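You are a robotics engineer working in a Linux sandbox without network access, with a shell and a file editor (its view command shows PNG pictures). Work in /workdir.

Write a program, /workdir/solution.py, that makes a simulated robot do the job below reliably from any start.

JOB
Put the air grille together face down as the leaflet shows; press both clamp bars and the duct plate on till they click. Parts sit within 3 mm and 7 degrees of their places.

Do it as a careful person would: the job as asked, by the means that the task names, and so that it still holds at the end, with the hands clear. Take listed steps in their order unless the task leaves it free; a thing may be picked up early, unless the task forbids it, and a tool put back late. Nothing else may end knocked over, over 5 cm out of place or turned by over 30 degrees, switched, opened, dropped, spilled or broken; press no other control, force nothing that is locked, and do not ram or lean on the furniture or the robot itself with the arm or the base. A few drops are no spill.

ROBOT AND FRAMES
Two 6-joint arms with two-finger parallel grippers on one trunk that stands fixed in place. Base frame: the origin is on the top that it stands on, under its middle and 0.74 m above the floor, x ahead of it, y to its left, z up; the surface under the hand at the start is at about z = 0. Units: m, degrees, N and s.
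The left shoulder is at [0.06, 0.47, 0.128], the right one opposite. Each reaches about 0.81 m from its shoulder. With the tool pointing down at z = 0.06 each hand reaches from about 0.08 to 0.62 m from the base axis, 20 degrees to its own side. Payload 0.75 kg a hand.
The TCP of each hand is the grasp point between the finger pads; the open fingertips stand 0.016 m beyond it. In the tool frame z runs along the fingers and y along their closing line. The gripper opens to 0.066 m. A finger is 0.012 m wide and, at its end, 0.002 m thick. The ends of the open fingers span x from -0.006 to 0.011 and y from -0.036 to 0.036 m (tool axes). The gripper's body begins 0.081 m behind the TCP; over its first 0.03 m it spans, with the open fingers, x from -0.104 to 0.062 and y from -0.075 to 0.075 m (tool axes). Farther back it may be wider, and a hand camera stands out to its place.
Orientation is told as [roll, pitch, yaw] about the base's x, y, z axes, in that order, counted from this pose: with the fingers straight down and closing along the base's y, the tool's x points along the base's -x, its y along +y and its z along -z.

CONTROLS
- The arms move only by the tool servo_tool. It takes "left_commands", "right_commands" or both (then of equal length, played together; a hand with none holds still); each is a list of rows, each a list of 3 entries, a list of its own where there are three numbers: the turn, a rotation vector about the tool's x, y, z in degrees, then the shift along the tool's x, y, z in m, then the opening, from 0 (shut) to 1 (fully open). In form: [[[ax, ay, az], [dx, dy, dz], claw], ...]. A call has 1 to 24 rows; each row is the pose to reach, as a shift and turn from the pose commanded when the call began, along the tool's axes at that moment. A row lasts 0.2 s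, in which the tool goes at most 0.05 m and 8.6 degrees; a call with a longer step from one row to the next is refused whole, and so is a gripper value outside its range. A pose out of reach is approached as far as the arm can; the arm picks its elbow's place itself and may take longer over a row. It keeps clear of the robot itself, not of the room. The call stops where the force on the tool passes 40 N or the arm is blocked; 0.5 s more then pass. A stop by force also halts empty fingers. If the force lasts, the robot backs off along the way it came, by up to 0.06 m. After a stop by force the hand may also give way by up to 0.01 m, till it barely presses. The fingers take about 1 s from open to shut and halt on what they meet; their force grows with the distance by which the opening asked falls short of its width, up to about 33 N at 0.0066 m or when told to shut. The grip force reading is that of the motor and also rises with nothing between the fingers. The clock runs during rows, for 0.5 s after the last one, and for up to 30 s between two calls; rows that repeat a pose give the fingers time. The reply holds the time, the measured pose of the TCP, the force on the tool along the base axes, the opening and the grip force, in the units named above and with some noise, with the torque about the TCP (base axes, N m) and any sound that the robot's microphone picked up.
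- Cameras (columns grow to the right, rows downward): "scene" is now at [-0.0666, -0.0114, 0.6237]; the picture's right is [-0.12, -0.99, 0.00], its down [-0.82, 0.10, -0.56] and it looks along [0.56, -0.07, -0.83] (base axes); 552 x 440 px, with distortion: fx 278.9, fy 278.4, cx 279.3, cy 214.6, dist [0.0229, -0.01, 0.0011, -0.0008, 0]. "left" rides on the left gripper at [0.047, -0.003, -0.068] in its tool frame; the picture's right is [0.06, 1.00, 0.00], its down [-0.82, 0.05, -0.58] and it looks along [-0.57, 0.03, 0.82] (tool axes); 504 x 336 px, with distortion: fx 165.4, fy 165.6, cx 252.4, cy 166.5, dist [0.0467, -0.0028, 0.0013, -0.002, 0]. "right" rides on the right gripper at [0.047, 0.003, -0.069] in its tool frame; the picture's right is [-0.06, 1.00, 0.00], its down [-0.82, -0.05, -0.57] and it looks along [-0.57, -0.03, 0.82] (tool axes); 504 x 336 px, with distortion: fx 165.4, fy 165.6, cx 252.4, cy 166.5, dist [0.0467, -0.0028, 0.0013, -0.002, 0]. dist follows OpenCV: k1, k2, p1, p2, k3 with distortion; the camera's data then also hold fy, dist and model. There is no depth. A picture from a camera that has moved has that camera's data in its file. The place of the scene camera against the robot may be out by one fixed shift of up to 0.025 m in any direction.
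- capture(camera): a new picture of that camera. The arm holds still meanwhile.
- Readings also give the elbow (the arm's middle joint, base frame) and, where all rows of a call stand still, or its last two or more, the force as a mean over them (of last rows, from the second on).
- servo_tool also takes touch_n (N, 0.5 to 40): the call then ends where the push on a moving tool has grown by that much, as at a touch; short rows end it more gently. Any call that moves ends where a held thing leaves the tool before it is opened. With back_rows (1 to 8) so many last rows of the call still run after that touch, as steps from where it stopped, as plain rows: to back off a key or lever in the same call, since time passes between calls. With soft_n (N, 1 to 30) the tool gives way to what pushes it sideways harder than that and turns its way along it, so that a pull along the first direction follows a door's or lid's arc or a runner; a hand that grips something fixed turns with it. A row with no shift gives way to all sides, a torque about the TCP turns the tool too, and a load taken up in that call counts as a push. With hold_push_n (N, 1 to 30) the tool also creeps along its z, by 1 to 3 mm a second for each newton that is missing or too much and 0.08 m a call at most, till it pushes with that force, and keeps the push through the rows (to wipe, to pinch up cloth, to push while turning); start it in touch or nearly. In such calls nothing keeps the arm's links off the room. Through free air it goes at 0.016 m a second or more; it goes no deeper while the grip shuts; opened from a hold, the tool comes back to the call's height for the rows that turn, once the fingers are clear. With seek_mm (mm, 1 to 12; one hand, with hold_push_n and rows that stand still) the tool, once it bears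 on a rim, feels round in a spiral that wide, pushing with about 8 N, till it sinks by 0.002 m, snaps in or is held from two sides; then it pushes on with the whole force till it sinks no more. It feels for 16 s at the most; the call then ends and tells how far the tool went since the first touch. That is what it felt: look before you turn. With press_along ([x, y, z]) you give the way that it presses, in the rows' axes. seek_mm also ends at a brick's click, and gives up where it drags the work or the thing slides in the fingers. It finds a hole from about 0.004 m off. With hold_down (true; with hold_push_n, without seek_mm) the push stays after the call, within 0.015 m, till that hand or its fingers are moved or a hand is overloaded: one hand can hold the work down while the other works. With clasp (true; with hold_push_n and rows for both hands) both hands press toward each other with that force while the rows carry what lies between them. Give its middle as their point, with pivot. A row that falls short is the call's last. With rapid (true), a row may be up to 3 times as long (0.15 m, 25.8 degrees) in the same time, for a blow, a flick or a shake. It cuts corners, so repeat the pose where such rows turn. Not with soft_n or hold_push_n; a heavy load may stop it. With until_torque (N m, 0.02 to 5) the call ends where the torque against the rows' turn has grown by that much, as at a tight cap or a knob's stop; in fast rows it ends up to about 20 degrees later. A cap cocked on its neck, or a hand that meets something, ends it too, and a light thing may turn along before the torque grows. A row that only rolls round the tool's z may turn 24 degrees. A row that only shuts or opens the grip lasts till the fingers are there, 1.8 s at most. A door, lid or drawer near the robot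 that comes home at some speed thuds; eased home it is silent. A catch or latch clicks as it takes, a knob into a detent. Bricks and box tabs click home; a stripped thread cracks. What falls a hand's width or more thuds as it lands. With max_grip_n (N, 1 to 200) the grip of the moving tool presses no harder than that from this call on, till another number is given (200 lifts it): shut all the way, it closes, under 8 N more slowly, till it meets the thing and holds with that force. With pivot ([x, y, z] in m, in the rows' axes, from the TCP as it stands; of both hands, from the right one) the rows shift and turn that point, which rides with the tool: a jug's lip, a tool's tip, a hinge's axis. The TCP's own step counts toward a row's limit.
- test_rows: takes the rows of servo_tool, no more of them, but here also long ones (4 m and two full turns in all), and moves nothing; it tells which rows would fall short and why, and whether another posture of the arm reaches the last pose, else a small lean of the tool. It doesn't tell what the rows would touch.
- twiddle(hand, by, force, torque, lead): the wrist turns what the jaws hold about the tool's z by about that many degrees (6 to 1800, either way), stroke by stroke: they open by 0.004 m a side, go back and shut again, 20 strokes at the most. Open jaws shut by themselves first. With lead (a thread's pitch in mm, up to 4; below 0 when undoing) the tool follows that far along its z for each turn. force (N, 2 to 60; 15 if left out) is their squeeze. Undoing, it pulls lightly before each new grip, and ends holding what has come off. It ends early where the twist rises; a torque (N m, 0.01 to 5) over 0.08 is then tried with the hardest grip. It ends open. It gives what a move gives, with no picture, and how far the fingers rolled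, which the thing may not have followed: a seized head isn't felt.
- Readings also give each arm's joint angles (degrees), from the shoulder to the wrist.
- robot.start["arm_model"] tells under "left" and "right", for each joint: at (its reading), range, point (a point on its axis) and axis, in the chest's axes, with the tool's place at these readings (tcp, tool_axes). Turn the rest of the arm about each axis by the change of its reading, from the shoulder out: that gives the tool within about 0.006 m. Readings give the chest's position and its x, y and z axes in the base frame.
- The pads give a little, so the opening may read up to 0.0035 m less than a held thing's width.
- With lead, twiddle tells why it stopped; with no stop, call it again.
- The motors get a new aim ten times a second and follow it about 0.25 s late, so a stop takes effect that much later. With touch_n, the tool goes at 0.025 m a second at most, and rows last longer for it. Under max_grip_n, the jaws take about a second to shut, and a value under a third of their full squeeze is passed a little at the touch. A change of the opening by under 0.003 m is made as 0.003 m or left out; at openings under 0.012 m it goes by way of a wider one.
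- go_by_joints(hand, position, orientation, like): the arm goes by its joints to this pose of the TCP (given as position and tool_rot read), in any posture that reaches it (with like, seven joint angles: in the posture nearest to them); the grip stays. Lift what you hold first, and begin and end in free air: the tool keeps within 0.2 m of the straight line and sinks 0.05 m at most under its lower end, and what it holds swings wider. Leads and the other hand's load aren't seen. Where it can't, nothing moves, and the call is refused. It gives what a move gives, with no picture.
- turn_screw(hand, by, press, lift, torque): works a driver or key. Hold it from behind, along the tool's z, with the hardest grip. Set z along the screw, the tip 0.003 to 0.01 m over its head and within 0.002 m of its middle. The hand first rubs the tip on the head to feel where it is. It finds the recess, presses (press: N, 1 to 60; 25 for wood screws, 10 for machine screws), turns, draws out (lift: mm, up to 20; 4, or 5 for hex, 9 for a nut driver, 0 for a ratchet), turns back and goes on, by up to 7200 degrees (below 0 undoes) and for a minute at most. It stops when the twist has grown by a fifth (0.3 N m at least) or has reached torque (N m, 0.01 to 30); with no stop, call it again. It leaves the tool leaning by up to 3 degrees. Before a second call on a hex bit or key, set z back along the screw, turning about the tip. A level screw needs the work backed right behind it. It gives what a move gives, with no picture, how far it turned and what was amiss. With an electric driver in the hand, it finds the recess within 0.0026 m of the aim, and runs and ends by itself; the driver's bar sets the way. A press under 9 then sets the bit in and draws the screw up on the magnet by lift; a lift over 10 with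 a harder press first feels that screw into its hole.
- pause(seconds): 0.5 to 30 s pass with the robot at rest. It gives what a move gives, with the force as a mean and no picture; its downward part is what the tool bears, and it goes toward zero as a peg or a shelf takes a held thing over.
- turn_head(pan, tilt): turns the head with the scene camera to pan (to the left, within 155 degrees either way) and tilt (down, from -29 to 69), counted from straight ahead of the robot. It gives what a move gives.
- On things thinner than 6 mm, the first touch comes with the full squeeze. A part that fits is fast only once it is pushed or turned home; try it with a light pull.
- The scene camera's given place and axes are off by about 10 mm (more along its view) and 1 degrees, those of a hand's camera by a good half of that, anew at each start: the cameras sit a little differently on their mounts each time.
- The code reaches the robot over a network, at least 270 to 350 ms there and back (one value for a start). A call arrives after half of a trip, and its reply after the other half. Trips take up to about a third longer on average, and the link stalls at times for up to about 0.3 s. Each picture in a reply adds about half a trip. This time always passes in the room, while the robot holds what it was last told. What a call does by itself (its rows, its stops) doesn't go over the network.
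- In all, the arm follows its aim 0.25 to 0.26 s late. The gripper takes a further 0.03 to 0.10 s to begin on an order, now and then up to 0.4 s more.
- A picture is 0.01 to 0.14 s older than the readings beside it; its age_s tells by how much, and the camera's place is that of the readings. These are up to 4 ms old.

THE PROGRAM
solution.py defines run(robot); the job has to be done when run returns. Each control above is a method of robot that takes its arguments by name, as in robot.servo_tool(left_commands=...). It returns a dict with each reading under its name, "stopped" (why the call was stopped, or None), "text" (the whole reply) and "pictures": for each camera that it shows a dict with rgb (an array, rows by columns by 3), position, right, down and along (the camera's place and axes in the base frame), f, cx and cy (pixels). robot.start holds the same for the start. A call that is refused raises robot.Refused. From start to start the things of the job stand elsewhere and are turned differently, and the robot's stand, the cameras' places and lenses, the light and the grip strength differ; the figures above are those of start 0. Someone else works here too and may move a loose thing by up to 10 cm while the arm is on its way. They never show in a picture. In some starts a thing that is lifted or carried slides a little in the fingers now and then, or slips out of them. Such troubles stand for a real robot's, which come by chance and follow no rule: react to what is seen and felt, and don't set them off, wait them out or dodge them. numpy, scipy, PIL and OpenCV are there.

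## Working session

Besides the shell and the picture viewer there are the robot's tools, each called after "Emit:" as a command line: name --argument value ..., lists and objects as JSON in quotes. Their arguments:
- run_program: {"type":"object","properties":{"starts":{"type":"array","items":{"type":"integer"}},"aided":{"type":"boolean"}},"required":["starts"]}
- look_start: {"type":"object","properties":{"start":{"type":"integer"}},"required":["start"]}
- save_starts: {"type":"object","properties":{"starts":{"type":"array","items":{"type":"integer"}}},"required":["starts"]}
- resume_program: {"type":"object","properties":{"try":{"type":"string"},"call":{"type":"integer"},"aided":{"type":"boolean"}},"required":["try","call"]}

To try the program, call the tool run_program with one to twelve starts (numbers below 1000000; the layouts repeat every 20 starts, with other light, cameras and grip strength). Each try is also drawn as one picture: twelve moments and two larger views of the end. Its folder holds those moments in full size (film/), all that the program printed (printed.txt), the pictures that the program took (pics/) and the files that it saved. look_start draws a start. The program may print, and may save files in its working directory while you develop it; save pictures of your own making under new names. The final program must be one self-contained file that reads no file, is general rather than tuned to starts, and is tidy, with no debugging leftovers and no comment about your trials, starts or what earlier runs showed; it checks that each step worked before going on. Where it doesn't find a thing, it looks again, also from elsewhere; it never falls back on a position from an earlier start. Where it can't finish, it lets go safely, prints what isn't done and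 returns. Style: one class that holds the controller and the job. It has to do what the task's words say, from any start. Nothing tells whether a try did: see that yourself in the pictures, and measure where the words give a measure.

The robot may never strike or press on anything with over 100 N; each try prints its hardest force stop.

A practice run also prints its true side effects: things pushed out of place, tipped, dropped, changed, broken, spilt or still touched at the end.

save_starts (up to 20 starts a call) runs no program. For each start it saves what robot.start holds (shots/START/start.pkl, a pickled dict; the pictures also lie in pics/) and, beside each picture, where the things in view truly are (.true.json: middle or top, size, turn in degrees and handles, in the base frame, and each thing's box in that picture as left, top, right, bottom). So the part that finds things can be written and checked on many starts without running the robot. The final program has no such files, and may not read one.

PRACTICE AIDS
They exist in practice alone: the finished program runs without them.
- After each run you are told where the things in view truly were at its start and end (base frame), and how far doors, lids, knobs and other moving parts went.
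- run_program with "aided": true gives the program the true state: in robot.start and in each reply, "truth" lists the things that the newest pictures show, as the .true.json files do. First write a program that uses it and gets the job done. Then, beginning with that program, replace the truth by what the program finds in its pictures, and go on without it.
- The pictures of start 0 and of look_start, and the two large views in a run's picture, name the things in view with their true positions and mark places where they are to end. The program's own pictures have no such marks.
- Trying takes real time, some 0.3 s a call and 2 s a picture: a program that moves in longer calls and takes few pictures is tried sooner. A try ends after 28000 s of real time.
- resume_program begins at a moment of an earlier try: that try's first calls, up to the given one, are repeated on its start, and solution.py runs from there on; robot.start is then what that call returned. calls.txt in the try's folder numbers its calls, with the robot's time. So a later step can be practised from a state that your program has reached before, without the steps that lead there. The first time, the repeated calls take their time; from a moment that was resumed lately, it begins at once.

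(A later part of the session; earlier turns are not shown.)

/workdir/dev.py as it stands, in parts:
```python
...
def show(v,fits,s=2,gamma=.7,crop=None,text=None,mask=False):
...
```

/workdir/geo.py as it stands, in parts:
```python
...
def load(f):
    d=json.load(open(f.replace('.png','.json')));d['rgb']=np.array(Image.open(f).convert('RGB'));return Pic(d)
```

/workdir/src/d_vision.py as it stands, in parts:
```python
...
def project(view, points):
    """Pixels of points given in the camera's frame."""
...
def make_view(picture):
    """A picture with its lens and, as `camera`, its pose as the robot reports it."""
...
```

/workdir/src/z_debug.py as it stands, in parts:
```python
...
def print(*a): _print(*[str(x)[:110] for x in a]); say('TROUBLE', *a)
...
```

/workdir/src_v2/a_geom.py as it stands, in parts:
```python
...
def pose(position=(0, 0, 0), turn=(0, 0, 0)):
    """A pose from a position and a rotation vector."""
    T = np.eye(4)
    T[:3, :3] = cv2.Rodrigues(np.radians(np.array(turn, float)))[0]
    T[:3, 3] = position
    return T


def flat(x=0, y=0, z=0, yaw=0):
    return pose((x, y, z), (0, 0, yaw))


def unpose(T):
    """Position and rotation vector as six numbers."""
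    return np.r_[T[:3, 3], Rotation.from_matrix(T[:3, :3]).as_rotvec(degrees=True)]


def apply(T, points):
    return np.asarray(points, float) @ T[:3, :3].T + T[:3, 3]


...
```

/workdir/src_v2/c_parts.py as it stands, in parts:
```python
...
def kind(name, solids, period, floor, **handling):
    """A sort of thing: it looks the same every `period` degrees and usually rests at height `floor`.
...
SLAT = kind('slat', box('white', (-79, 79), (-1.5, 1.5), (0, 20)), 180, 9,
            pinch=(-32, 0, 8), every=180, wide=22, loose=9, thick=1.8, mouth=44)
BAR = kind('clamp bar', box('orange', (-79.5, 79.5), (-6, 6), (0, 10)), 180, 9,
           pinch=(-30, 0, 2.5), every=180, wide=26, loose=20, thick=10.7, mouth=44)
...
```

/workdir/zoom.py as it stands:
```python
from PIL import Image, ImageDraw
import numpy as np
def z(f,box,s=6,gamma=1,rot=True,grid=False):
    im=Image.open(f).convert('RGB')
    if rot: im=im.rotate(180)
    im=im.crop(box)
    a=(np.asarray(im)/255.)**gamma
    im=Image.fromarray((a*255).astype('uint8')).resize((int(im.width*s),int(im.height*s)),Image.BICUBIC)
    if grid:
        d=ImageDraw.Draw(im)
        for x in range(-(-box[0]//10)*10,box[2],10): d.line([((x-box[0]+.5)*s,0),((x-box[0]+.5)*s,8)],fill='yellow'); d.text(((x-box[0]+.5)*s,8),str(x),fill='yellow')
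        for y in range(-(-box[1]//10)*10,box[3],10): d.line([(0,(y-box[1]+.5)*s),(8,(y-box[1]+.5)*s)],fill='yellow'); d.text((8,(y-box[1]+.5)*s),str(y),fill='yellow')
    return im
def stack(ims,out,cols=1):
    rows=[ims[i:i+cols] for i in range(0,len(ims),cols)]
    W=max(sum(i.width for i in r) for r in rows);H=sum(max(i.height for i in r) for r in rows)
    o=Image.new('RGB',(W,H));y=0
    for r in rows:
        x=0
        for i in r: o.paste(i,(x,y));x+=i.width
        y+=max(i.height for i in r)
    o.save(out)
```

View /workdir/v/a.png

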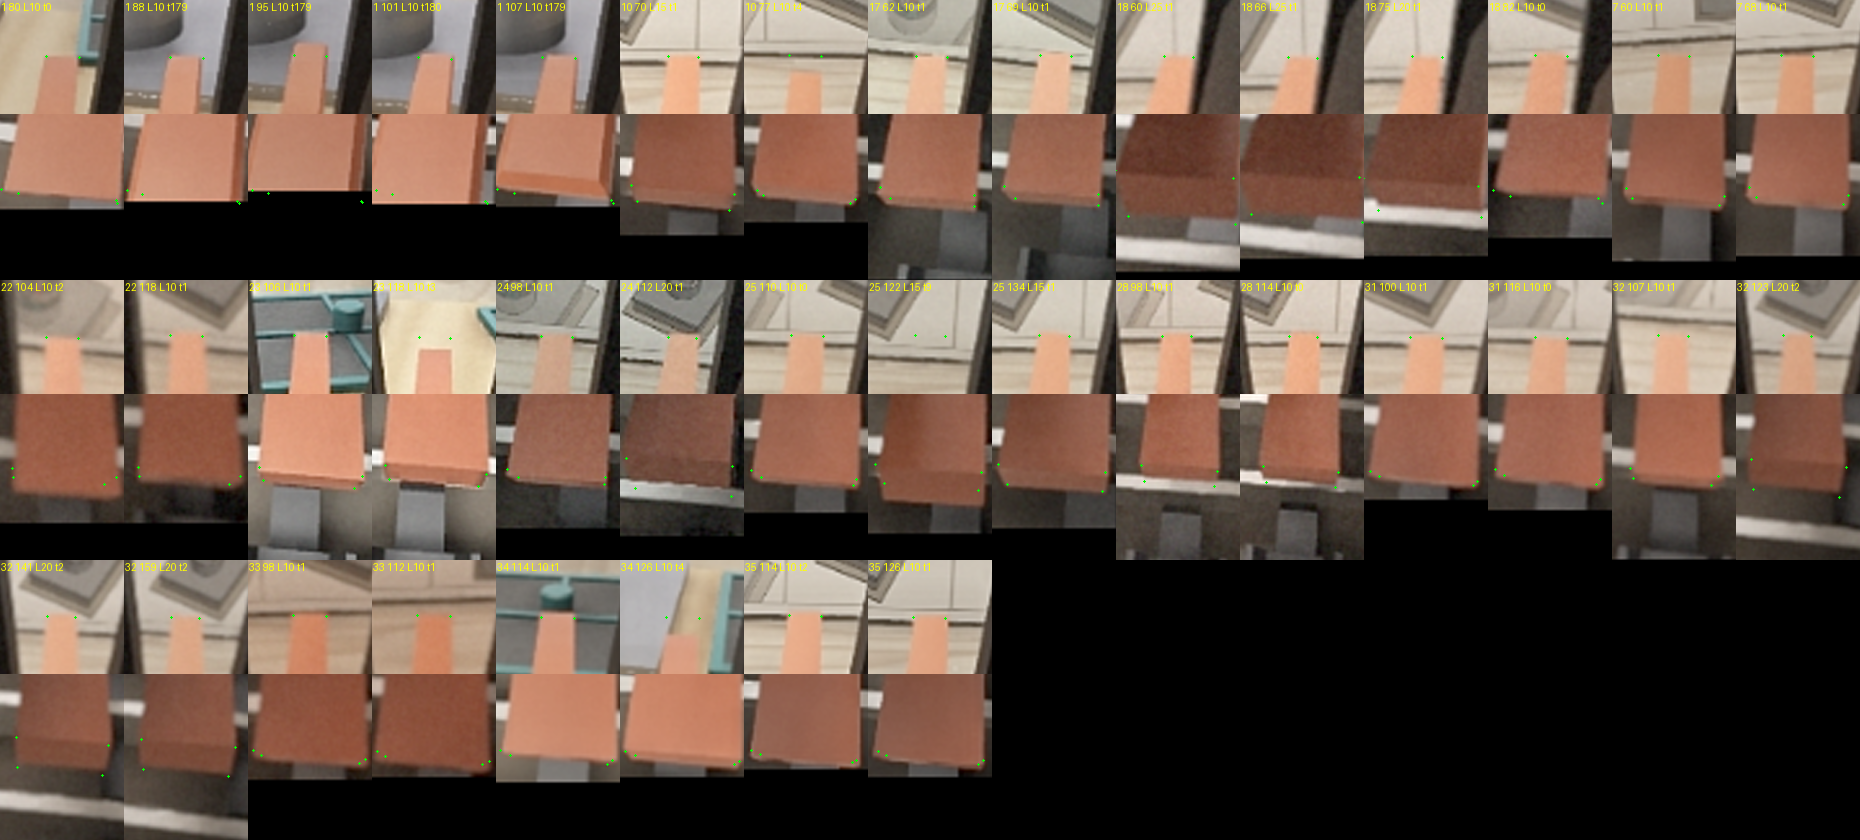

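```bash
cd /workdir; cat > k2.py <<'E'
from dev import *
D=pickle.load(open('k0.pkl','rb'))
CUE=dict(SLAT=(0,0,1),BAR=(1,-1,0))
SLAT.cue,BAR.cue=CUE['SLAT'],CUE['BAR']
exec(open('k2f.py').read())
R=[];prev=None;t0=time.time()
for d in D:
    v=make_view(d['pic']);k=globals()[d['kind']]
    flip=flat(yaw=180) if (d['mount']@d['taken'])[0,0]>0 else np.eye(4)
    T0=d['taken'] if d['first'] else prev
    T,info=follow_ends(v,k,T0@flip,d['taken']@flip);T=T@flip;prev=T
    def err(T):
        m=unpose(inv(d['seat'])@T);return np.r_[m[:3]-d['t'],np.hypot(m[3],m[4])-min(d['tilt'],180-d['tilt']),m[5]-d['yaw']]
    R.append((d,err(d['taken']),err(d['fit']),err(T),info,unpose(inv(d['taken']@flip)@T@flip)))
print(time.time()-t0)
for K in ('SLAT','BAR'):
  for first in (True,False):
    for j,n in ((1,'taken'),(2,'oldfit'),(3,'new')):
        E=np.array([r[j] for r in R if r[0]['kind']==K and r[0]['first']==first])
        print(K,first,n,len(E),'mean',E.mean(0),'rms',np.sqrt((E**2).mean(0)),'>2:',(abs(E)>2).sum(0))
if len(sys.argv)>1:
  for d,a,b,c,info,dd in R:
    if abs(c[0])>2 or abs(c[3])>2.5 or abs(c[2])>4: print(d['run'][4:],d['n'],d['kind'],'F' if d['first'] else '-','z',d['t'][2],'tilt',d['tilt'],'err',c.round(1),'d',dd[[0,2,4]].round(1),info)
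E
cat > k2f.py <<'E'
def follow_ends(view, kind, T, taken):
    cue = np.log(view.rgb + 20) @ np.float32(kind.cue)
    x, y, z = kind.shape.points.max(0)
    pivot = np.array([kind.pinch[0], 0, kind.pinch[2] + 3])
    ahead, sunk, pitch = (a.ravel() for a in np.meshgrid(np.arange(-8, 8.1, 0.5), np.arange(-8, 2.1, 2), np.arange(-24, 24.1, 0.5)))
    turns = Rotation.from_rotvec(np.outer(pitch, (0, 1, 0)), degrees=True)
    moves = np.c_[ahead, 0 * ahead, sunk] + pivot
    def seen(point):
        return project(view, apply(taken, turns.apply(point - pivot) + moves))
    def end(point, way, sides):
        left, right = seen(point + np.array([0, y, 0])), seen(point - np.array([0, y, 0]))
        def at(u, v):
            pixels = (left + right) / 2 + u * (right - left) * (0.5 + 2 / norm(right - left, axis=1, keepdims=True)) + (0, v * way)
            return cv2.remap(cue, pixels[None].astype(np.float32), None, cv2.INTER_LINEAR, borderValue=np.nan)[0]
        inside, beyond = at(0, -1.5), at(0, 1.5)
        rise = inside - (np.maximum(beyond, sides(at(-1, -1.5), at(1, -1.5))) if sides else beyond)
        rise = np.nan_to_num(np.maximum(rise, 0))
        return rise ** 2 / (rise ** 2 + 0.07 ** 2) * (1 + 0.2 * np.minimum(rise, 0.5))
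    far = end(np.array([x, 0, z]), 1, np.maximum)
    near = end(np.array([-x, 0, 0]), -1, np.minimum)
    top = end(np.array([-x, 0, z]), -1, None) * (kind is SLAT)
    last = unpose(inv(pose(pivot)) @ inv(taken) @ T @ pose(pivot))
    cost = 0.1 * abs(ahead - last[0]) + 0.06 * abs(sunk - last[2]) + 0.02 * abs(pitch - last[4])
    best = (far + near + 0.5 * top - cost).argmax()
    return taken @ pose(moves[best], (0, pitch[best], 0)) @ pose(-pivot), np.array([far[best], near[best], top[best]])
E
python k2.py v
```

```text
13.836276292800903
SLAT True taken 112 mean [-0.06  0.02  0.48 -0.42 -0.08] rms [0.78 0.48 1.12 0.97 0.38] >2: [2 0 7 4 0]
SLAT True oldfit 112 mean [ 0.28 -0.    0.48 -0.   -0.07] rms [1.71 0.55 1.08 1.24 0.43] >2: [9 0 8 8 0]
SLAT True new 112 mean [ 0.14  0.02  0.17  0.19 -0.08] rms [0.84 0.48 1.12 2.25 0.38] >2: [4 0 7 4 0]
SLAT False taken 379 mean [-0.13  0.04  0.23 -0.29 -0.06] rms [0.92 0.48 1.56 1.9  0.37] >2: [14  0 21 10  0]
SLAT False oldfit 379 mean [ 0.29  0.05  0.24 -0.76 -0.02] rms [1.88 0.6  1.73 2.23 0.39] >2: [36  1 24 25  0]
SLAT False new 379 mean [-0.14  0.04 -0.06  0.52 -0.06] rms [2.05 0.48 1.85 3.62 0.37] >2: [87  0 26 22  0]
BAR True taken 38 mean [ 0.52  0.25 -0.54 -0.67 -0.16] rms [1.82 0.59 2.67 1.61 0.38] >2: [3 0 4 4 0]
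BAR True oldfit 38 mean [ 0.32  0.24 -0.44 -0.34 -0.18] rms [2.22 0.65 2.49 1.36 0.39] >2: [6 0 4 2 0]
BAR True new 38 mean [ 0.42  0.25 -0.5   0.05 -0.17] rms [1.83 0.59 1.77 0.79 0.39] >2: [3 0 3 1 0]
BAR False taken 146 mean [ 0.42  0.01 -0.66 -0.24 -0.04] rms [1.5  0.63 2.04 1.74 0.43] >2: [ 8  2 23 14  0]
BAR False oldfit 146 mean [ 0.37 -0.1  -0.56 -0.48 -0.1 ] rms [2.19 0.8  1.96 1.64 0.5 ] >2: [20  6 18  9  0]
BAR False new 146 mean [ 0.5   0.01  0.15  0.11 -0.04] rms [1.69 0.63 1.79 0.9  0.43] >2: [17  2 20  7  0]
start1 14 SLAT - z 0.0 tilt 1 err [-2.5 -0.  -1.2  1.4 -0.7] d [ 2.4 -2.9 -2. ] [1.09 0.57 0.64]
start1 61 SLAT - z 0.0 tilt 0 err [-1.4  0.1 -1.4  2.7 -0.3] d [ 1.  -2.3 -3. ] [0.99 0.56 1.01]
start1 68 SLAT - z 0.0 tilt 0 err [-2.1 -0.7 -0.6  1.1  0.1] d [ 0.7 -1.4 -1. ] [1.09 0.   1.  ]
start1 89 BAR - z 26.0 tilt 179 err [ 2.1 -0.1 -1.7 -0.6  0.2] d [ 0.   0.3 -0.5] [0.99 0.   0.  ]
start1 95 BAR F z 43.0 tilt 179 err [ 5.2 -0.2 -5.7  1.2 -0.1] d [ 0.2  1.3 -2.5] [0.99 0.   0.  ]
start1 96 BAR - z 31.0 tilt 179 err [ 4.5  0.1 -5.9  0.5  0.4] d [ 0.2  1.3 -2.5] [0.99 0.   0.  ]
start1 97 BAR - z 23.0 tilt 178 err [ 4.7 -0.  -6.4 -0.4  0.3] d [ 0.2  1.3 -2.5] [0.98 0.   0.  ]
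start1 98 BAR - z 13.0 tilt 174 err [ 5.3  0.9 -5.8  2.7  0.1] d [ 0.5  5.  -9.5] [1.01 0.   0.  ]
start1 101 BAR F z 44.0 tilt 180 err [ 8.6  0.6 -4.7  0.9  0.6] d [ 0.1  0.5 -1. ] [0.97 0.   0.  ]
start1 102 BAR - z 29.0 tilt 178 err [ 7.5  0.8 -4.6 -1.7  0.8] d [ 0.1  0.5 -1. ] [0.97 0.01 0.  ]
start1 103 BAR - z 23.0 tilt 179 err [ 8.   1.4 -5.4 -0.4  0.7] d [ 0.   0.3 -0.5] [0.88 0.   0.  ]
start1 104 BAR - z 10.0 tilt 172 err [ 7.6  1.7 -5.4 -2.5  0.6] d [-0.5 -2.3  4.5] [0.85 0.   0.  ]
start10 11 SLAT F z 51.0 tilt 6 err [ 2.5 -0.1  2.5 -0.4 -0.1] d [-1.2 -3.   5.5] [0.98 1.09 0.88]
start10 22 SLAT - z 0.0 tilt 0 err [-5.   0.9  1.   0.3  0. ] d [ 4.4 -0.3  0.5] [1.08 0.95 0.47]
start10 29 SLAT - z 1.0 tilt 1 err [-3.3  0.3  0.8 -0.1  0.2] d [ 2.4 -0.3  0.5] [1.09 0.94 0.95]
start10 36 SLAT - z 1.0 tilt 1 err [-3.6  0.4 -0.1 -0.7 -0.1] d [3.5 0.  0. ] [1.08 0.88 0.84]
start10 59 SLAT - z 0.0 tilt 0 err [-3.6  0.3  0.3  0.8 -0.1] d [ 3.3 -0.6  1. ] [1.09 0.77 0.8 ]
start10 66 SLAT - z 1.0 tilt 1 err [-2.3  0.3  0.6 -0.3 -0.1] d [ 2.1  0.3 -0.5] [1.08 1.08 0.8 ]
start10 80 BAR - z 4.0 tilt 3 err [ 2.1 -0.1  0.3 -2.3  0.3] d [-1.4  0.5 -1. ] [0.94 0.79 0.  ]
start17 15 SLAT - z 0.0 tilt 0 err [-3.9 -0.7  0.9  0.5 -0. ] d [ 3.7  0.6 -1. ] [1.07 0.79 0.35]
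start17 36 SLAT - z 0.0 tilt 1 err [-2.1 -0.4  0.3 -0.1 -0.2] d [ 0.9 -0.3  0.5] [1.09 0.   1.08]
start17 43 SLAT - z 0.0 tilt 0 err [ 1.8  0.1 -1.9  4.1 -0.4] d [-2.4 -2.  -3.5] [1.03 0.65 1.08]
start17 58 SLAT - z 0.0 tilt 0 err [ 0.1  0.6 -5.3  4.6 -0.4] d [-1.3 -5.7 -4. ] [1.03 0.8  1.06]
start17 65 BAR - z 2.0 tilt 1 err [-2.5  0.4  0.   1.3 -0.1] d [ 0.6  0.5 -1. ] [0.8  0.86 0.  ]
start18 14 SLAT - z 0.0 tilt 0 err [-3.3  1.1  3.   0.9 -0.2] d [ 2.9  3.1 -2. ] [0.   0.63 0.95]
start18 18 SLAT F z 64.0 tilt 0 err [ 4.5 -0.6 -3.7  7.7 -0.1] d [-3.8 -4.3  8. ] [0.58 0.86 1.08]
start18 19 SLAT - z 43.0 tilt 1 err [ 0.4  0.1 -4.9  2.3 -0.3] d [-0.6 -5.7  3. ] [0.8  1.04 0.87]
start18 20 SLAT - z 32.0 tilt 1 err [-1.5 -0.6  1.5  6.  -0.3] d [ 1.6 -0.  -7. ] [0.   0.99 1.08]
start18 21 SLAT - z 0.0 tilt 0 err [-2.1 -0.4 -8.4  5.2 -0.3] d [ 1.5 -8.5  4.5] [0.6  0.82 0.88]
start18 25 SLAT F z 52.0 tilt 1 err [ 1.9 -0.1 -3.  11.8 -0.4] d [-2.5 -4.4 12. ] [0.45 1.09 1.08]
start18 26 SLAT - z 41.0 tilt 0 err [ 3.9  0.4 -6.4 19.2 -0.2] d [-4.8 -7.8 19. ] [0.   1.09 1.02]
start18 27 SLAT - z 35.0 tilt 1 err [  7.2  -0.1 -10.9  23.2  -0.3] d [ -7.  -11.8  23.5] [0.74 1.09 1.03]
start18 28 SLAT - z 0.0 tilt 0 err [ 5.5  0.4 -8.9 23.9 -0.1] d [ -5.2 -10.1  24. ] [0.   0.91 0.75]
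start18 32 SLAT F z 55.0 tilt 1 err [ 3.1  0.3 -2.9 10.8 -0.4] d [-2.8 -4.2 11.5] [0.68 1.08 1.08]
start18 33 SLAT - z 40.0 tilt 1 err [ 5.3 -0.1 -7.1 19.8 -0.1] d [-5.7 -8.3 20. ] [0.34 1.02 1.04]
start18 34 SLAT - z 33.0 tilt 1 err [  6.6   0.1 -10.   22.2  -0.1] d [ -7.8 -11.6  23. ] [0.31 1.1  1.07]
start18 35 SLAT - z 0.0 tilt 0 err [ 2.3  0.1 -6.8 16.4 -0. ] d [-3.4 -8.6 16.5] [0.4  1.05 0.  ]
start18 42 SLAT - z 0.0 tilt 0 err [  2.7   0.2 -10.4  19.5  -0.4] d [ -2.2 -10.3  20. ] [0.64 0.92 0.01]
start18 46 SLAT F z 58.0 tilt 0 err [ 2.2  0.4 -5.2 14.9 -0.3] d [-1.3 -5.7 14.5] [0.85 0.87 1.03]
start18 47 SLAT - z 42.0 tilt 0 err [ 2.8  0.2 -6.1 17.  -0.3] d [-2.6 -6.9 17. ] [0.5  0.97 0.67]
start18 48 SLAT - z 33.0 tilt 0 err [ 4.7  0.3 -7.1 20.6  0.3] d [-4.4 -8.5 20.5] [0.   1.03 1.07]
start18 49 SLAT - z 0.0 tilt 0 err [ 6.  -0.  -8.6 22.8 -0.5] d [-5.1 -9.4 22.5] [0.   1.09 0.26]
start18 56 SLAT - z 0.0 tilt 0 err [-2.1 -0.1  3.2  4.3 -0.5] d [ 2.3  2.5 -4.5] [0.   0.83 1.07]
start7 14 SLAT - z 0.0 tilt 0 err [-6.  -0.5 -0.2  0.7  0.2] d [ 4.9 -0.3  0.5] [1.08 0.99 0.62]
start7 21 SLAT - z 0.0 tilt 0 err [-3.5 -0.4 -0.   0.   0.9] d [ 3.6  0.3 -0.5] [1.04 0.56 0.87]
start7 28 SLAT - z 0.0 tilt 0 err [-4.5  0.2  0.6  0.3 -0.1] d [4.5 0.  0. ] [1.08 0.87 0.58]
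start7 35 SLAT - z 0.0 tilt 1 err [-6.   0.4  0.3 -0.9 -0.1] d [ 5.4 -0.3  0.5] [1.08 0.93 0.78]
start7 42 SLAT - z 1.0 tilt 1 err [-5.2  0.6  0.1 -0.7 -0.1] d [ 4.4 -0.3  0.5] [1.09 0.82 0.6 ]
start7 49 SLAT - z 0.0 tilt 1 err [-5.2 -0.1  0.  -0.5 -0.1] d [ 4.9 -0.3  0.5] [1.08 0.8  0.78]
start7 56 SLAT - z 1.0 tilt 1 err [-5.6 -0.1 -0.1 -0.5 -0.1] d [ 4.5  0.  -0. ] [1.04 0.71 0.56]
start22 20 SLAT - z 0.0 tilt 1 err [ 6.4  0.7  0.4 -0.1 -0.4] d [4. 0. 0.] [1.08 0.98 0.4 ]
start22 32 SLAT - z 0.0 tilt 0 err [ 4.2 -0.6  0.3  0.9 -0.3] d [ 3. -0.  0.] [1.08 1.07 0.58]
start22 60 SLAT - z 0.0 tilt 1 err [ 2.5 -0.1  0.1 -0.6 -0.2] d [ 1.5  0.  -0. ] [1.09 1.03 0.68]
start22 72 SLAT - z 0.0 tilt 0 err [ 4.   0.1  0.1  0.2 -0.4] d [ 4.5 -0.  -0. ] [1.07 0.98 0.36]
start22 84 SLAT - z 0.0 tilt 1 err [ 3.7  0.2 -0.3 -0.1 -0.1] d [ 3.4 -0.3  0.5] [1.08 1.04 0.43]
start22 98 SLAT - z 0.0 tilt 1 err [ 2.8  0.3  1.3 -0.4  0.1] d [ 2.1  0.3 -0.5] [1.06 0.92 0.59]
start23 20 SLAT - z 11.0 tilt 11 err [ 6.1 -0.5 -0.  -0.4 -0.1] d [  4.6   6.9 -12. ] [1.02 0.84 0.75]
start23 36 SLAT - z 0.0 tilt 1 err [ 2.7  0.5 -0.6 -0.2 -0.2] d [ 1.9 -0.3  0.5] [1.09 1.06 0.78]
start23 50 SLAT - z 1.0 tilt 1 err [ 4.4 -0.5 -0.6  0.4  0.1] d [ 3.4 -0.3  0.5] [1.09 0.79 0.34]
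start23 88 SLAT - z 0.0 tilt 0 err [ 3.1 -0.6 -1.7  0.3 -0.1] d [ 3.3 -2.6  1. ] [1.09 0.33 0.9 ]
start23 100 SLAT - z 0.0 tilt 0 err [ 7.1 -1.4 -1.1  2.2 -0.7] d [ 7.5 -1.4  2.5] [1.09 1.05 0.49]
start23 126 BAR - z 3.0 tilt 1 err [-2.1 -0.   1.1  0.1 -0.1] d [1.1 0.2 3.5] [0.99 0.82 0.  ]
start24 30 SLAT - z 0.0 tilt 0 err [ 2.1 -0.2  0.4  0.8  0.9] d [-4. -0. -0.] [1.09 0.38 1.05]
start24 42 SLAT - z 1.0 tilt 0 err [-4.4 -0.1  1.   1.3  0.7] d [4.2 1.2 1.5] [1.08 0.94 0.34]
start24 54 SLAT - z 0.0 tilt 0 err [ 2.6 -0.2  1.8  2.1  0.7] d [-2.7  0.8 -1.5] [1.06 0.68 1.03]
start24 66 SLAT - z 2.0 tilt 2 err [-2.3 -0.   0.2  1.2 -0.6] d [1.6 0.9 2. ] [1.09 0.79 0.38]
start24 78 SLAT - z 0.0 tilt 0 err [-2.7  0.4  2.6  1.2 -0.3] d [2.1 0.9 2. ] [1.09 1.   0.48]
start24 92 SLAT - z 0.0 tilt 0 err [ 2.8 -0.2  0.4  3.2  0.6] d [-2.6 -0.6 -2.5] [0.92 0.66 1.01]
start24 118 BAR - z 1.0 tilt 1 err [ 4.3 -2.9  0.1 -0.8 -0. ] d [ 5.1  0.5 -1. ] [0.86 0.82 0.  ]
start25 18 SLAT - z 0.0 tilt 1 err [-2.9  0.4  0.6 -0.6 -0.6] d [ 3.4 -0.3  0.5] [1.07 0.97 0.81]
start25 36 SLAT - z 0.0 tilt 0 err [-2.9  0.2  0.8  0.5 -0.2] d [ 2.9 -0.3  0.5] [1.08 1.   0.76]
start25 50 SLAT - z 1.0 tilt 1 err [-2.7 -0.   1.  -0.5 -0.5] d [ 2.8 -0.6  1. ] [1.08 1.03 0.76]
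start25 64 SLAT - z 0.0 tilt 0 err [-2.2 -0.3  1.7  0.9 -0.4] d [ 2.8 -0.6  1. ] [1.08 0.93 0.73]
start25 78 SLAT - z 0.0 tilt 0 err [-4.  -0.1  0.1  0.1 -0.3] d [ 3.5  0.  -0. ] [1.04 0.94 0.67]
start25 92 SLAT - z 0.0 tilt 0 err [-4.2 -0.4  0.3  0.4  0.3] d [ 2.9 -0.3  0.5] [1.08 0.88 0.72]
start25 104 SLAT - z 0.0 tilt 0 err [-4.6 -0.2  0.5  0.5 -0. ] d [ 3.4 -0.3  0.5] [1.08 0.84 0.65]
start25 122 BAR F z 32.0 tilt 9 err [-2.1 -0.   5.8  3.7 -0.4] d [-5.  -6.6 13. ] [0.95 0.96 0.  ]
start25 124 BAR - z 18.0 tilt 2 err [ 0.  -0.8  4.7 -0.5 -0.1] d [-1.9 -1.8  3.5] [0.86 0.91 0.  ]
start25 126 BAR - z 12.0 tilt 6 err [-0.1  0.1  5.6 -2.   0.5] d [-1.2  1.8 -3.5] [0.93 0.97 0.  ]
start25 128 BAR - z 10.0 tilt 8 err [ 0.5 -0.6  3.7 -3.3 -0.2] d [-1.2  1.8 -3.5] [0.85 0.93 0.  ]
start25 140 BAR - z 2.0 tilt 1 err [ 4.2 -0.3 -1.2 -0.3 -0.1] d [ 2.6  0.8 -1.5] [0.9  0.68 0.  ]
start26 25 SLAT - z 39.0 tilt 1 err [-2.9  0.3 -0.2  0.9 -0.1] d [ 1.   1.7 -3. ] [1.08 0.91 0.  ]
start26 27 SLAT - z 18.0 tilt 16 err [-6.3 -0.1 -0.1  1.1 -0.3] d [  2.8   9.8 -17. ] [1.08 0.53 0.36]
start26 41 SLAT - z 18.0 tilt 16 err [-2.6 -0.2  0.2  1.  -0.2] d [  1.8   9.5 -16.5] [1.08 0.46 0.66]
start28 16 SLAT - z 35.0 tilt 1 err [-2.8 -0.3 -0.5 -0.3  0.4] d [ 0.1  0.3 -0.5] [1.09 0.97 1.  ]
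start28 32 SLAT - z 0.0 tilt 1 err [-5.3 -0.6 -0.1 -0.6  0.1] d [ 5.1  0.3 -0.5] [1.07 0.83 1.06]
start28 56 SLAT - z 1.0 tilt 1 err [-6.1 -0.1 -1.8 -0.9  0.3] d [ 5.5 -0.  -0. ] [1.08 0.58 0.96]
start28 80 SLAT - z 1.0 tilt 1 err [-2.9 -0.1 -1.9 -0.5  0.2] d [ 1.2 -0.8  1.5] [1.03 0.21 1.01]
start28 92 SLAT - z 1.0 tilt 1 err [-2.6  0.7 -1.9 -0.9  0.4] d [ 2. -0.  0.] [1.08 0.   0.82]
start28 108 BAR - z 1.0 tilt 1 err [4.1 0.3 0.2 0.9 0.3] d [ 3.6  0.5 -1. ] [0.81 0.89 0.  ]
start28 122 BAR - z 5.0 tilt 1 err [-2.3 -0.5 -1.1  0.7  0.4] d [ 2.2  1.1 -2. ] [0.52 0.82 0.  ]
start31 32 SLAT - z 0.0 tilt 0 err [ 5.6 -0.2  0.9  0.2  0.3] d [ 5.1  0.3 -0.5] [1.07 0.93 0.72]
start31 44 SLAT - z 1.0 tilt 1 err [ 2.8 -0.1  0.  -0.2  0. ] d [ 1.6  0.3 -0.5] [1.08 1.01 0.98]
start31 56 SLAT - z 0.0 tilt 0 err [ 4.8 -0.8  0.5  1.  -0.1] d [ 3.9 -0.3  0.5] [1.09 0.85 0.82]
start31 68 SLAT - z 1.0 tilt 1 err [ 3.3 -0.5 -0.6 -0.7 -0.9] d [ 3.1  0.3 -0.5] [1.08 0.92 0.82]
start31 82 SLAT - z 1.0 tilt 1 err [ 3.7 -0.2 -1.3  0.   0.1] d [ 3.9 -0.3  0.5] [1.08 0.98 0.79]
start32 21 SLAT - z 10.0 tilt 10 err [-3.7 -0.1 -0.2  1.  -0.4] d [  2.2   8.4 -14.5] [0.98 0.83 0.95]
start32 33 SLAT - z 1.0 tilt 0 err [-4.5  0.5 -0.1  0.5  0.3] d [ 4. -0.  0.] [1.08 1.06 0.51]
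start32 47 SLAT - z 1.0 tilt 1 err [-4.1 -0.  -1.8 -0.1 -0. ] d [ 3.8 -1.2 -1.5] [1.08 0.99 0.62]
start32 63 SLAT - z 0.0 tilt 0 err [-2.9 -0.2 -0.1  0.3 -0.1] d [ 1. -0. -0.] [1.08 1.   0.61]
start32 77 SLAT - z 1.0 tilt 1 err [-4.1  0.4 -2.1 -0.6 -0.3] d [ 3.1 -1.7 -0.5] [1.07 0.96 0.43]
start32 113 BAR - z 1.0 tilt 1 err [-2.1  0.7  0.6  2.  -0.1] d [ 0.6  0.8 -1.5] [0.76 0.63 0.  ]
start32 135 BAR - z 9.0 tilt 0 err [ 2.5 -0.3  1.1  0.2 -0.3] d [ 2.1  2.5 -1. ] [0.68 0.85 0.  ]
start32 153 BAR - z 8.0 tilt 1 err [ 3.  -0.6 -0.8  1.4 -0.8] d [ 3.1  0.5 -1. ] [0.62 0.84 0.  ]
start33 18 SLAT - z 1.0 tilt 1 err [-4.2  1.   1.8 -0.8  0.1] d [ 4. -0. -0.] [1.07 0.94 0.68]
start33 30 SLAT - z 0.0 tilt 0 err [ 2.7 -0.1  3.3  1.2  0.2] d [-2.9  0.3 -0.5] [1.03 0.46 1.01]
start33 54 SLAT - z 2.0 tilt 1 err [-3.  -0.3  0.2 -0.1 -0. ] d [ 2.  0. -0.] [1.09 1.09 0.83]
start33 66 SLAT - z 1.0 tilt 1 err [-2.2 -0.   0.4 -0.1  0.1] d [ 1.5  0.  -0. ] [1.08 1.07 0.92]
start33 80 SLAT - z 0.0 tilt 0 err [-4.1  0.3  0.5  0.8  0. ] d [ 3.4 -0.3  0.5] [1.08 0.96 0.7 ]
start33 92 SLAT - z 0.0 tilt 0 err [-4.5  0.2 -0.3  1.   0. ] d [ 3.9 -0.3  0.5] [1.07 0.95 0.77]
start34 18 SLAT - z 0.0 tilt 0 err [-2.4  0.4  1.   0.2 -0.1] d [ 0.9 -0.3  0.5] [1.09 0.84 0.  ]
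start34 42 SLAT - z 0.0 tilt 0 err [-2.2  0.8  0.7  0.3  0. ] d [ 2.5  0.  -0. ] [1.09 0.91 0.2 ]
start34 54 SLAT - z 0.0 tilt 0 err [-2.3  0.3  1.3  0.6 -0.3] d [ 1.6  0.3 -0.5] [1.08 0.67 0.13]
start34 72 SLAT - z 18.0 tilt 16 err [ -0.3   0.5  -9.  -14.4  -0.6] d [ 0.   1.7 -3. ] [0.   1.08 1.09]
start34 96 SLAT - z 1.0 tilt 1 err [-4.2  0.6  0.1 -0.8 -0.1] d [ 3.3 -1.9  3.5] [1.09 0.96 0.23]
start34 108 SLAT - z 1.0 tilt 1 err [ 4.   0.4  0.5  0.6 -0.2] d [-3.8  0.6 -1. ] [1.09 0.69 1.06]
start35 32 SLAT - z 1.0 tilt 1 err [ 2.3  0.2  0.5 -0.7 -0.6] d [ 1.1  0.3 -0.5] [1.06 0.96 0.97]
start35 46 SLAT - z 18.0 tilt 16 err [  0.6   1.4  -9.3 -14.2   0.2] d [-1.1  1.4 -2.5] [0.   1.09 1.09]
start35 58 SLAT - z 0.0 tilt 0 err [ 3.8  1.3  0.7  0.6 -0.6] d [ 2.9 -0.3  0.5] [1.09 0.94 0.74]
start35 72 SLAT - z 0.0 tilt 0 err [ 5.6  0.4 -0.3  0.4  0.4] d [ 5.  0. -0.] [1.09 0.92 0.74]
start35 84 SLAT - z 0.0 tilt 0 err [ 4.6  0.5 -0.4  0.5 -0.4] d [ 3.6  0.3 -0.5] [1.08 0.93 0.85]
start35 108 SLAT - z 0.0 tilt 1 err [ 4.3  0.5 -0.9 -0.5  0.2] d [ 2.9 -0.3  0.5] [1.09 0.76 0.83]
```

```bash
cd /workdir; cat > k2f.py <<'E'
def end_contrast(view, kind, poses, end, height, way, sides=None):
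    """For poses of a slat or bar in the fingers: how clearly it ends in the picture where its edge across would be."""
    cue = np.log(view.rgb + 20) @ np.float32(kind.cue)
    length, width, _ = kind.shape.points.max(0)
    left, right = (project(view, (poses @ (end * length, side * width, height, 1))[:, :3]) for side in (1, -1))
    beside = (right - left) * (0.5 + 2 / norm(right - left, axis=1, keepdims=True))
    inside, beyond, *flanks = (
        cv2.remap(cue, np.float32([(left + right) / 2 + u * beside + (0, 1.5 * v * end)]), None, cv2.INTER_LINEAR, borderValue=np.nan)[0]
        for u, v in ((0, -1), (0, 1), (-1, -1), (1, -1)))
    rise = np.nan_to_num(inside - (np.maximum(beyond, sides(*flanks)) if sides else beyond)).clip(0)
    return rise ** 2 / (rise ** 2 + 0.07 ** 2) * (1 + 0.2 * np.minimum(rise, 0.5))

def follow_ends(view, kind, T, lengthwise):
    pads = pose(np.add(kind.pinch, (0, 0, 3)))
    pitches = np.arange(-24, 24.1, 0.25)
    poses = np.array([T @ pads @ pose(turn=(0, pitch, 0)) @ inv(pads) for pitch in pitches])
    far = end_contrast(view, kind, poses, 1, kind.shape.points[:, 2].max(), 1, np.maximum)
    best = (far - PEN * abs(pitches)).argmax();info=[far[best],0,0]
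    if far[best] > THR + PEN * abs(pitches[best]):
        T = poses[best]
    if lengthwise:
        shifts = np.arange(-6, 6.1, 0.25)
        poses = np.array([T @ flat(shift) for shift in shifts])
        near = end_contrast(view, kind, poses, -1, 0, 1, np.minimum)
        top = end_contrast(view, kind, poses, -1, kind.shape.points[:, 2].max(), 1) * (kind is SLAT)
        best = (near + TOP * top - XP * abs(shifts) ** 2).argmax()
        T = poses[best];info[1:]=near[best],top[best]
    return T, np.array(info)
E
python - <<'E'
s=open('k2.py').read()
s=s.replace("follow_ends(v,k,T0@flip,d['taken']@flip)","follow_ends(v,k,T0@flip,d['first'])").replace("BAR=(1,-1,0)","BAR=(2.5,-2.5,0)")
s=s.replace("R=[];prev","PEN,THR,TOP,XP=map(float,sys.argv[1:5])\nD=[d for d in D if d['tilt']<90]\nR=[];prev").replace("len(sys.argv)>1","len(sys.argv)>5").replace("((1,'taken'),(2,'oldfit'),(3,'new'))","((3,'new'),)")
s=s.replace("if abs(c[0])>2 or abs(c[3])>2.5 or abs(c[2])>4","if abs(c[0])>1.7 and d['first'] or abs(c[3])>2.5")
open('k2.py','w').write(s)
E
python k2.py 0.005 0.85 0.5 0.04 v | cut -c1-150 | head -50
```

```text
3.5858983993530273
SLAT True new 112 mean [ 0.04  0.02  0.38 -0.12 -0.08] rms [0.6  0.48 0.97 0.8  0.38] >2: [1 0 3 1 0]
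SLAT False new 379 mean [-0.06  0.04  0.43 -0.01 -0.06] rms [0.74 0.48 0.91 0.71 0.37] >2: [8 0 9 4 0]
BAR True new 34 mean [ 0.05  0.24 -0.22  0.02 -0.2 ] rms [0.87 0.56 1.29 0.92 0.39] >2: [1 0 1 1 0]
BAR False new 132 mean [ 0.15 -0.05  0.07  0.2  -0.08] rms [0.78 0.59 1.19 0.96 0.42] >2: [0 2 9 6 0]
start1 11 SLAT F z 56.0 tilt 0 err [-0.4 -0.7  5.2  6.1 -0. ] d [ 1.2  3.3 -5.7] [1.04 0.68 1.08]
start1 19 SLAT - z 43.0 tilt 0 err [-0.5 -0.5  3.3  4.5  0.3] d [-0.1  2.3 -4. ] [1.03 0.   0.  ]
start1 20 SLAT - z 42.0 tilt 1 err [-0.2 -0.4  4.   3.8  0.2] d [ 0.1  2.8 -5. ] [1.03 0.   0.  ]
start10 11 SLAT F z 51.0 tilt 6 err [ 2.6 -0.1  2.2  0.1 -0.1] d [-1.3 -3.3  6. ] [0.99 1.09 0.87]
start25 122 BAR F z 32.0 tilt 9 err [-2.4 -0.   6.2  4.5 -0.4] d [-5.3 -6.2 13.8] [1.08 1.07 0.  ]
start25 128 BAR - z 10.0 tilt 8 err [-1.2 -0.6  4.4 -3.3 -0.2] d [-2.9  2.6 -3.5] [1.05 0.   0.  ]
```

```bash
cd /workdir; cat > k2f.py <<'E'
def follow_ends(view, kind, T, lengthwise):
    """Corrects the pose of a slat or bar in the fingers (camera frame) from where its ends show.

    Its far end tells how it has turned about the pads, its near end how far it has slid `lengthwise`.
    """
    cue = np.log(view.rgb + 20) @ np.float32(kind.cue)
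    length, width, top = kind.shape.points.max(0)

    def across(poses, x, z, rows):
        """The cue on the part and on both sides of it, some rows of pixels from a place on it."""
        left, right = (project(view, (poses @ (x, y, z, 1))[:, :3]) for y in (width, -width))
        beside = (right - left) * (0.5 + 2 / norm(right - left, axis=1, keepdims=True))
        pixels = np.float32([(left + right) / 2 + side * beside + (0, rows) for side in (0, -1, 1)])
        return cv2.remap(cue, pixels, None, cv2.INTER_LINEAR, borderValue=np.nan)

    def clear(rise):
        rise = np.nan_to_num(rise).clip(0)
        return rise ** 2 / (rise ** 2 + 0.07 ** 2) * (1 + 0.2 * np.minimum(rise, 0.5))

    pads, pitches = pose(np.add(kind.pinch, (0, 0, 3))), np.arange(-24, 24.1, 0.25)
    poses = np.array([T @ pads @ pose(turn=(0, pitch, 0)) @ inv(pads) for pitch in pitches])
    before, end, beyond = (across(poses, x, top, rows) for x, rows in ((length - 14, 0), (length, -1.5), (length, 1.5)))
    far = clear(np.min([end[0] - beyond[0], *(end[0] - end[1:]), *(before[0] - before[1:])], 0)) - PEN * abs(pitches)
    info=[far.max(),0,0]
    if far.max() > THR:
        T = poses[far.argmax()]
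    if not lengthwise:
        return T, np.array(info)
    shifts = np.arange(-6, 6.1, 0.25)
    poses = np.array([T @ flat(shift) for shift in shifts])
    end, beyond = across(poses, -length, 0, 1.5), across(poses, -length, 0, -1.5)
    near = clear(end[0] - np.maximum(beyond[0], end[1:].min(0)))
    if kind is SLAT:
        near += TOP * clear(across(poses, -length, top, 1.5)[0] - across(poses, -length, top, -1.5)[0])
    return poses[(near - XP * shifts ** 2).argmax()], np.array(info)
E
for p in "0.005 0.85 0.5 0.04" "0.005 0.7 0.5 0.04" "0.005 0.6 0.5 0.02"; do echo $p; python k2.py $p v | cut -c1-150 | head -16; done
```

```text
0.005 0.85 0.5 0.04
2.986541748046875
SLAT True new 112 mean [ 0.04  0.02  0.4  -0.16 -0.08] rms [0.59 0.48 0.98 0.82 0.38] >2: [1 0 3 1 0]
SLAT False new 379 mean [-0.06  0.04  0.45 -0.02 -0.06] rms [0.74 0.48 0.92 0.73 0.37] >2: [7 0 8 5 0]
BAR True new 34 mean [ 0.05  0.24 -0.22  0.01 -0.2 ] rms [0.87 0.56 1.29 0.94 0.39] >2: [1 0 1 1 0]
BAR False new 132 mean [ 0.14 -0.05  0.16  0.29 -0.08] rms [0.78 0.59 1.23 1.05 0.42] >2: [ 0  2 10 10  0]
start1 11 SLAT F z 56.0 tilt 0 err [-0.4 -0.7  5.3  6.3 -0. ] d [ 1.2  3.4 -6. ] [1. 0. 0.]
start1 19 SLAT - z 43.0 tilt 0 err [-0.5 -0.5  3.3  4.5  0.3] d [-0.1  2.3 -4. ] [1.01 0.   0.  ]
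start1 20 SLAT - z 42.0 tilt 1 err [-0.2 -0.4  4.1  4.   0.2] d [ 0.1  3.  -5.2] [1.02 0.   0.  ]
start10 11 SLAT F z 51.0 tilt 6 err [ 2.6 -0.1  2.2  0.1 -0.1] d [-1.3 -3.3  6. ] [0.96 0.   0.  ]
start17 73 BAR - z 1.0 tilt 0 err [-0.4 -0.1  1.   3.1 -0.1] d [-0.   1.3 -2.5] [0.85 0.   0.  ]
start18 87 BAR - z 1.0 tilt 0 err [ 0.6 -0.1  0.8  2.6  0.7] d [ 0.2  1.2 -2.2] [0.92 0.   0.  ]
start25 122 BAR F z 32.0 tilt 9 err [-2.4 -0.   6.2  4.5 -0.4] d [-5.3 -6.2 13.8] [1.01 0.   0.  ]
start25 128 BAR - z 10.0 tilt 8 err [-1.2 -0.6  4.4 -3.3 -0.2] d [-2.9  2.6 -3.5] [1.05 0.   0.  ]
start28 78 SLAT - z 37.0 tilt 3 err [-1.3 -0.7 -1.5 -2.5  0.5] d [ 0.8  0.1 -0.2] [0.84 0.   0.  ]
start32 113 BAR - z 1.0 tilt 1 err [-1.1  0.7  1.   2.7 -0.1] d [-0.3  1.2 -2.2] [0.92 0.   0.  ]
0.005 0.7 0.5 0.04
3.0818450450897217
SLAT True new 112 mean [ 0.04  0.02  0.4  -0.16 -0.08] rms [0.59 0.48 0.99 0.82 0.38] >2: [1 0 3 1 0]
SLAT False new 379 mean [-0.06  0.04  0.45 -0.02 -0.06] rms [0.74 0.48 0.92 0.72 0.37] >2: [7 0 9 4 0]
BAR True new 34 mean [ 0.05  0.24 -0.22  0.01 -0.2 ] rms [0.87 0.56 1.29 0.94 0.39] >2: [1 0 1 1 0]
BAR False new 132 mean [ 0.14 -0.05  0.17  0.31 -0.08] rms [0.79 0.59 1.24 1.09 0.42] >2: [ 0  2 10 12  0]
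start1 11 SLAT F z 56.0 tilt 0 err [-0.4 -0.7  5.3  6.3 -0. ] d [ 1.2  3.4 -6. ] [1. 0. 0.]
start1 19 SLAT - z 43.0 tilt 0 err [-0.5 -0.5  3.3  4.5  0.3] d [-0.1  2.3 -4. ] [1.01 0.   0.  ]
start1 20 SLAT - z 42.0 tilt 1 err [-0.2 -0.4  4.1  4.   0.2] d [ 0.1  3.  -5.2] [1.02 0.   0.  ]
start10 11 SLAT F z 51.0 tilt 6 err [ 2.6 -0.1  2.2  0.1 -0.1] d [-1.3 -3.3  6. ] [0.96 0.   0.  ]
start17 73 BAR - z 1.0 tilt 0 err [-0.4 -0.1  1.   3.1 -0.1] d [-0.   1.3 -2.5] [0.85 0.   0.  ]
start18 87 BAR - z 1.0 tilt 0 err [ 0.6 -0.1  0.8  2.6  0.7] d [ 0.2  1.2 -2.2] [0.92 0.   0.  ]
start7 71 BAR - z 2.0 tilt 0 err [0.6 0.1 0.5 2.8 0.4] d [ 0.4  0.9 -1.7] [0.76 0.   0.  ]
start25 122 BAR F z 32.0 tilt 9 err [-2.4 -0.   6.2  4.5 -0.4] d [-5.3 -6.2 13.8] [1.01 0.   0.  ]
start25 128 BAR - z 10.0 tilt 8 err [-1.2 -0.6  4.4 -3.3 -0.2] d [-2.9  2.6 -3.5] [1.05 0.   0.  ]
start28 108 BAR - z 1.0 tilt 1 err [1.2 0.3 1.1 2.6 0.3] d [ 0.7  1.5 -2.7] [0.82 0.   0.  ]
start32 113 BAR - z 1.0 tilt 1 err [-1.1  0.7  1.   2.7 -0.1] d [-0.3  1.2 -2.2] [0.92 0.   0.  ]
0.005 0.6 0.5 0.02
3.1750309467315674
SLAT True new 112 mean [ 0.04  0.02  0.4  -0.16 -0.08] rms [0.6  0.48 0.99 0.82 0.38] >2: [1 0 3 1 0]
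SLAT False new 379 mean [-0.06  0.04  0.45 -0.02 -0.06] rms [0.75 0.48 0.92 0.72 0.37] >2: [7 0 9 4 0]
BAR True new 34 mean [ 0.06  0.24 -0.22  0.01 -0.2 ] rms [0.89 0.56 1.29 0.94 0.39] >2: [1 0 1 1 0]
BAR False new 132 mean [ 0.15 -0.04  0.17  0.31 -0.08] rms [0.79 0.59 1.24 1.09 0.42] >2: [ 0  2 10 12  0]
start1 11 SLAT F z 56.0 tilt 0 err [-0.4 -0.7  5.3  6.3 -0. ] d [ 1.2  3.4 -6. ] [1. 0. 0.]
start1 19 SLAT - z 43.0 tilt 0 err [-0.5 -0.5  3.3  4.5  0.3] d [-0.1  2.3 -4. ] [1.01 0.   0.  ]
start1 20 SLAT - z 42.0 tilt 1 err [-0.2 -0.4  4.1  4.   0.2] d [ 0.1  3.  -5.2] [1.02 0.   0.  ]
start10 11 SLAT F z 51.0 tilt 6 err [ 2.6 -0.1  2.2  0.1 -0.1] d [-1.3 -3.3  6. ] [0.96 0.   0.  ]
start17 73 BAR - z 1.0 tilt 0 err [-0.4 -0.1  1.   3.1 -0.1] d [-0.   1.3 -2.5] [0.85 0.   0.  ]
start18 87 BAR - z 1.0 tilt 0 err [ 0.3 -0.1  0.8  2.6  0.7] d [ 0.4  1.2 -2.2] [0.93 0.   0.  ]
start7 71 BAR - z 2.0 tilt 0 err [0.6 0.1 0.5 2.8 0.4] d [ 0.4  0.9 -1.7] [0.76 0.   0.  ]
start25 122 BAR F z 32.0 tilt 9 err [-2.4 -0.   6.2  4.5 -0.4] d [-5.3 -6.2 13.8] [1.01 0.   0.  ]
start25 128 BAR - z 10.0 tilt 8 err [-1.2 -0.6  4.4 -3.3 -0.2] d [-2.9  2.6 -3.5] [1.05 0.   0.  ]
start28 108 BAR - z 1.0 tilt 1 err [1.2 0.3 1.1 2.6 0.3] d [ 0.7  1.5 -2.7] [0.82 0.   0.  ]
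start32 113 BAR - z 1.0 tilt 1 err [-1.1  0.7  1.   2.7 -0.1] d [-0.3  1.2 -2.2] [0.92 0.   0.  ]
```

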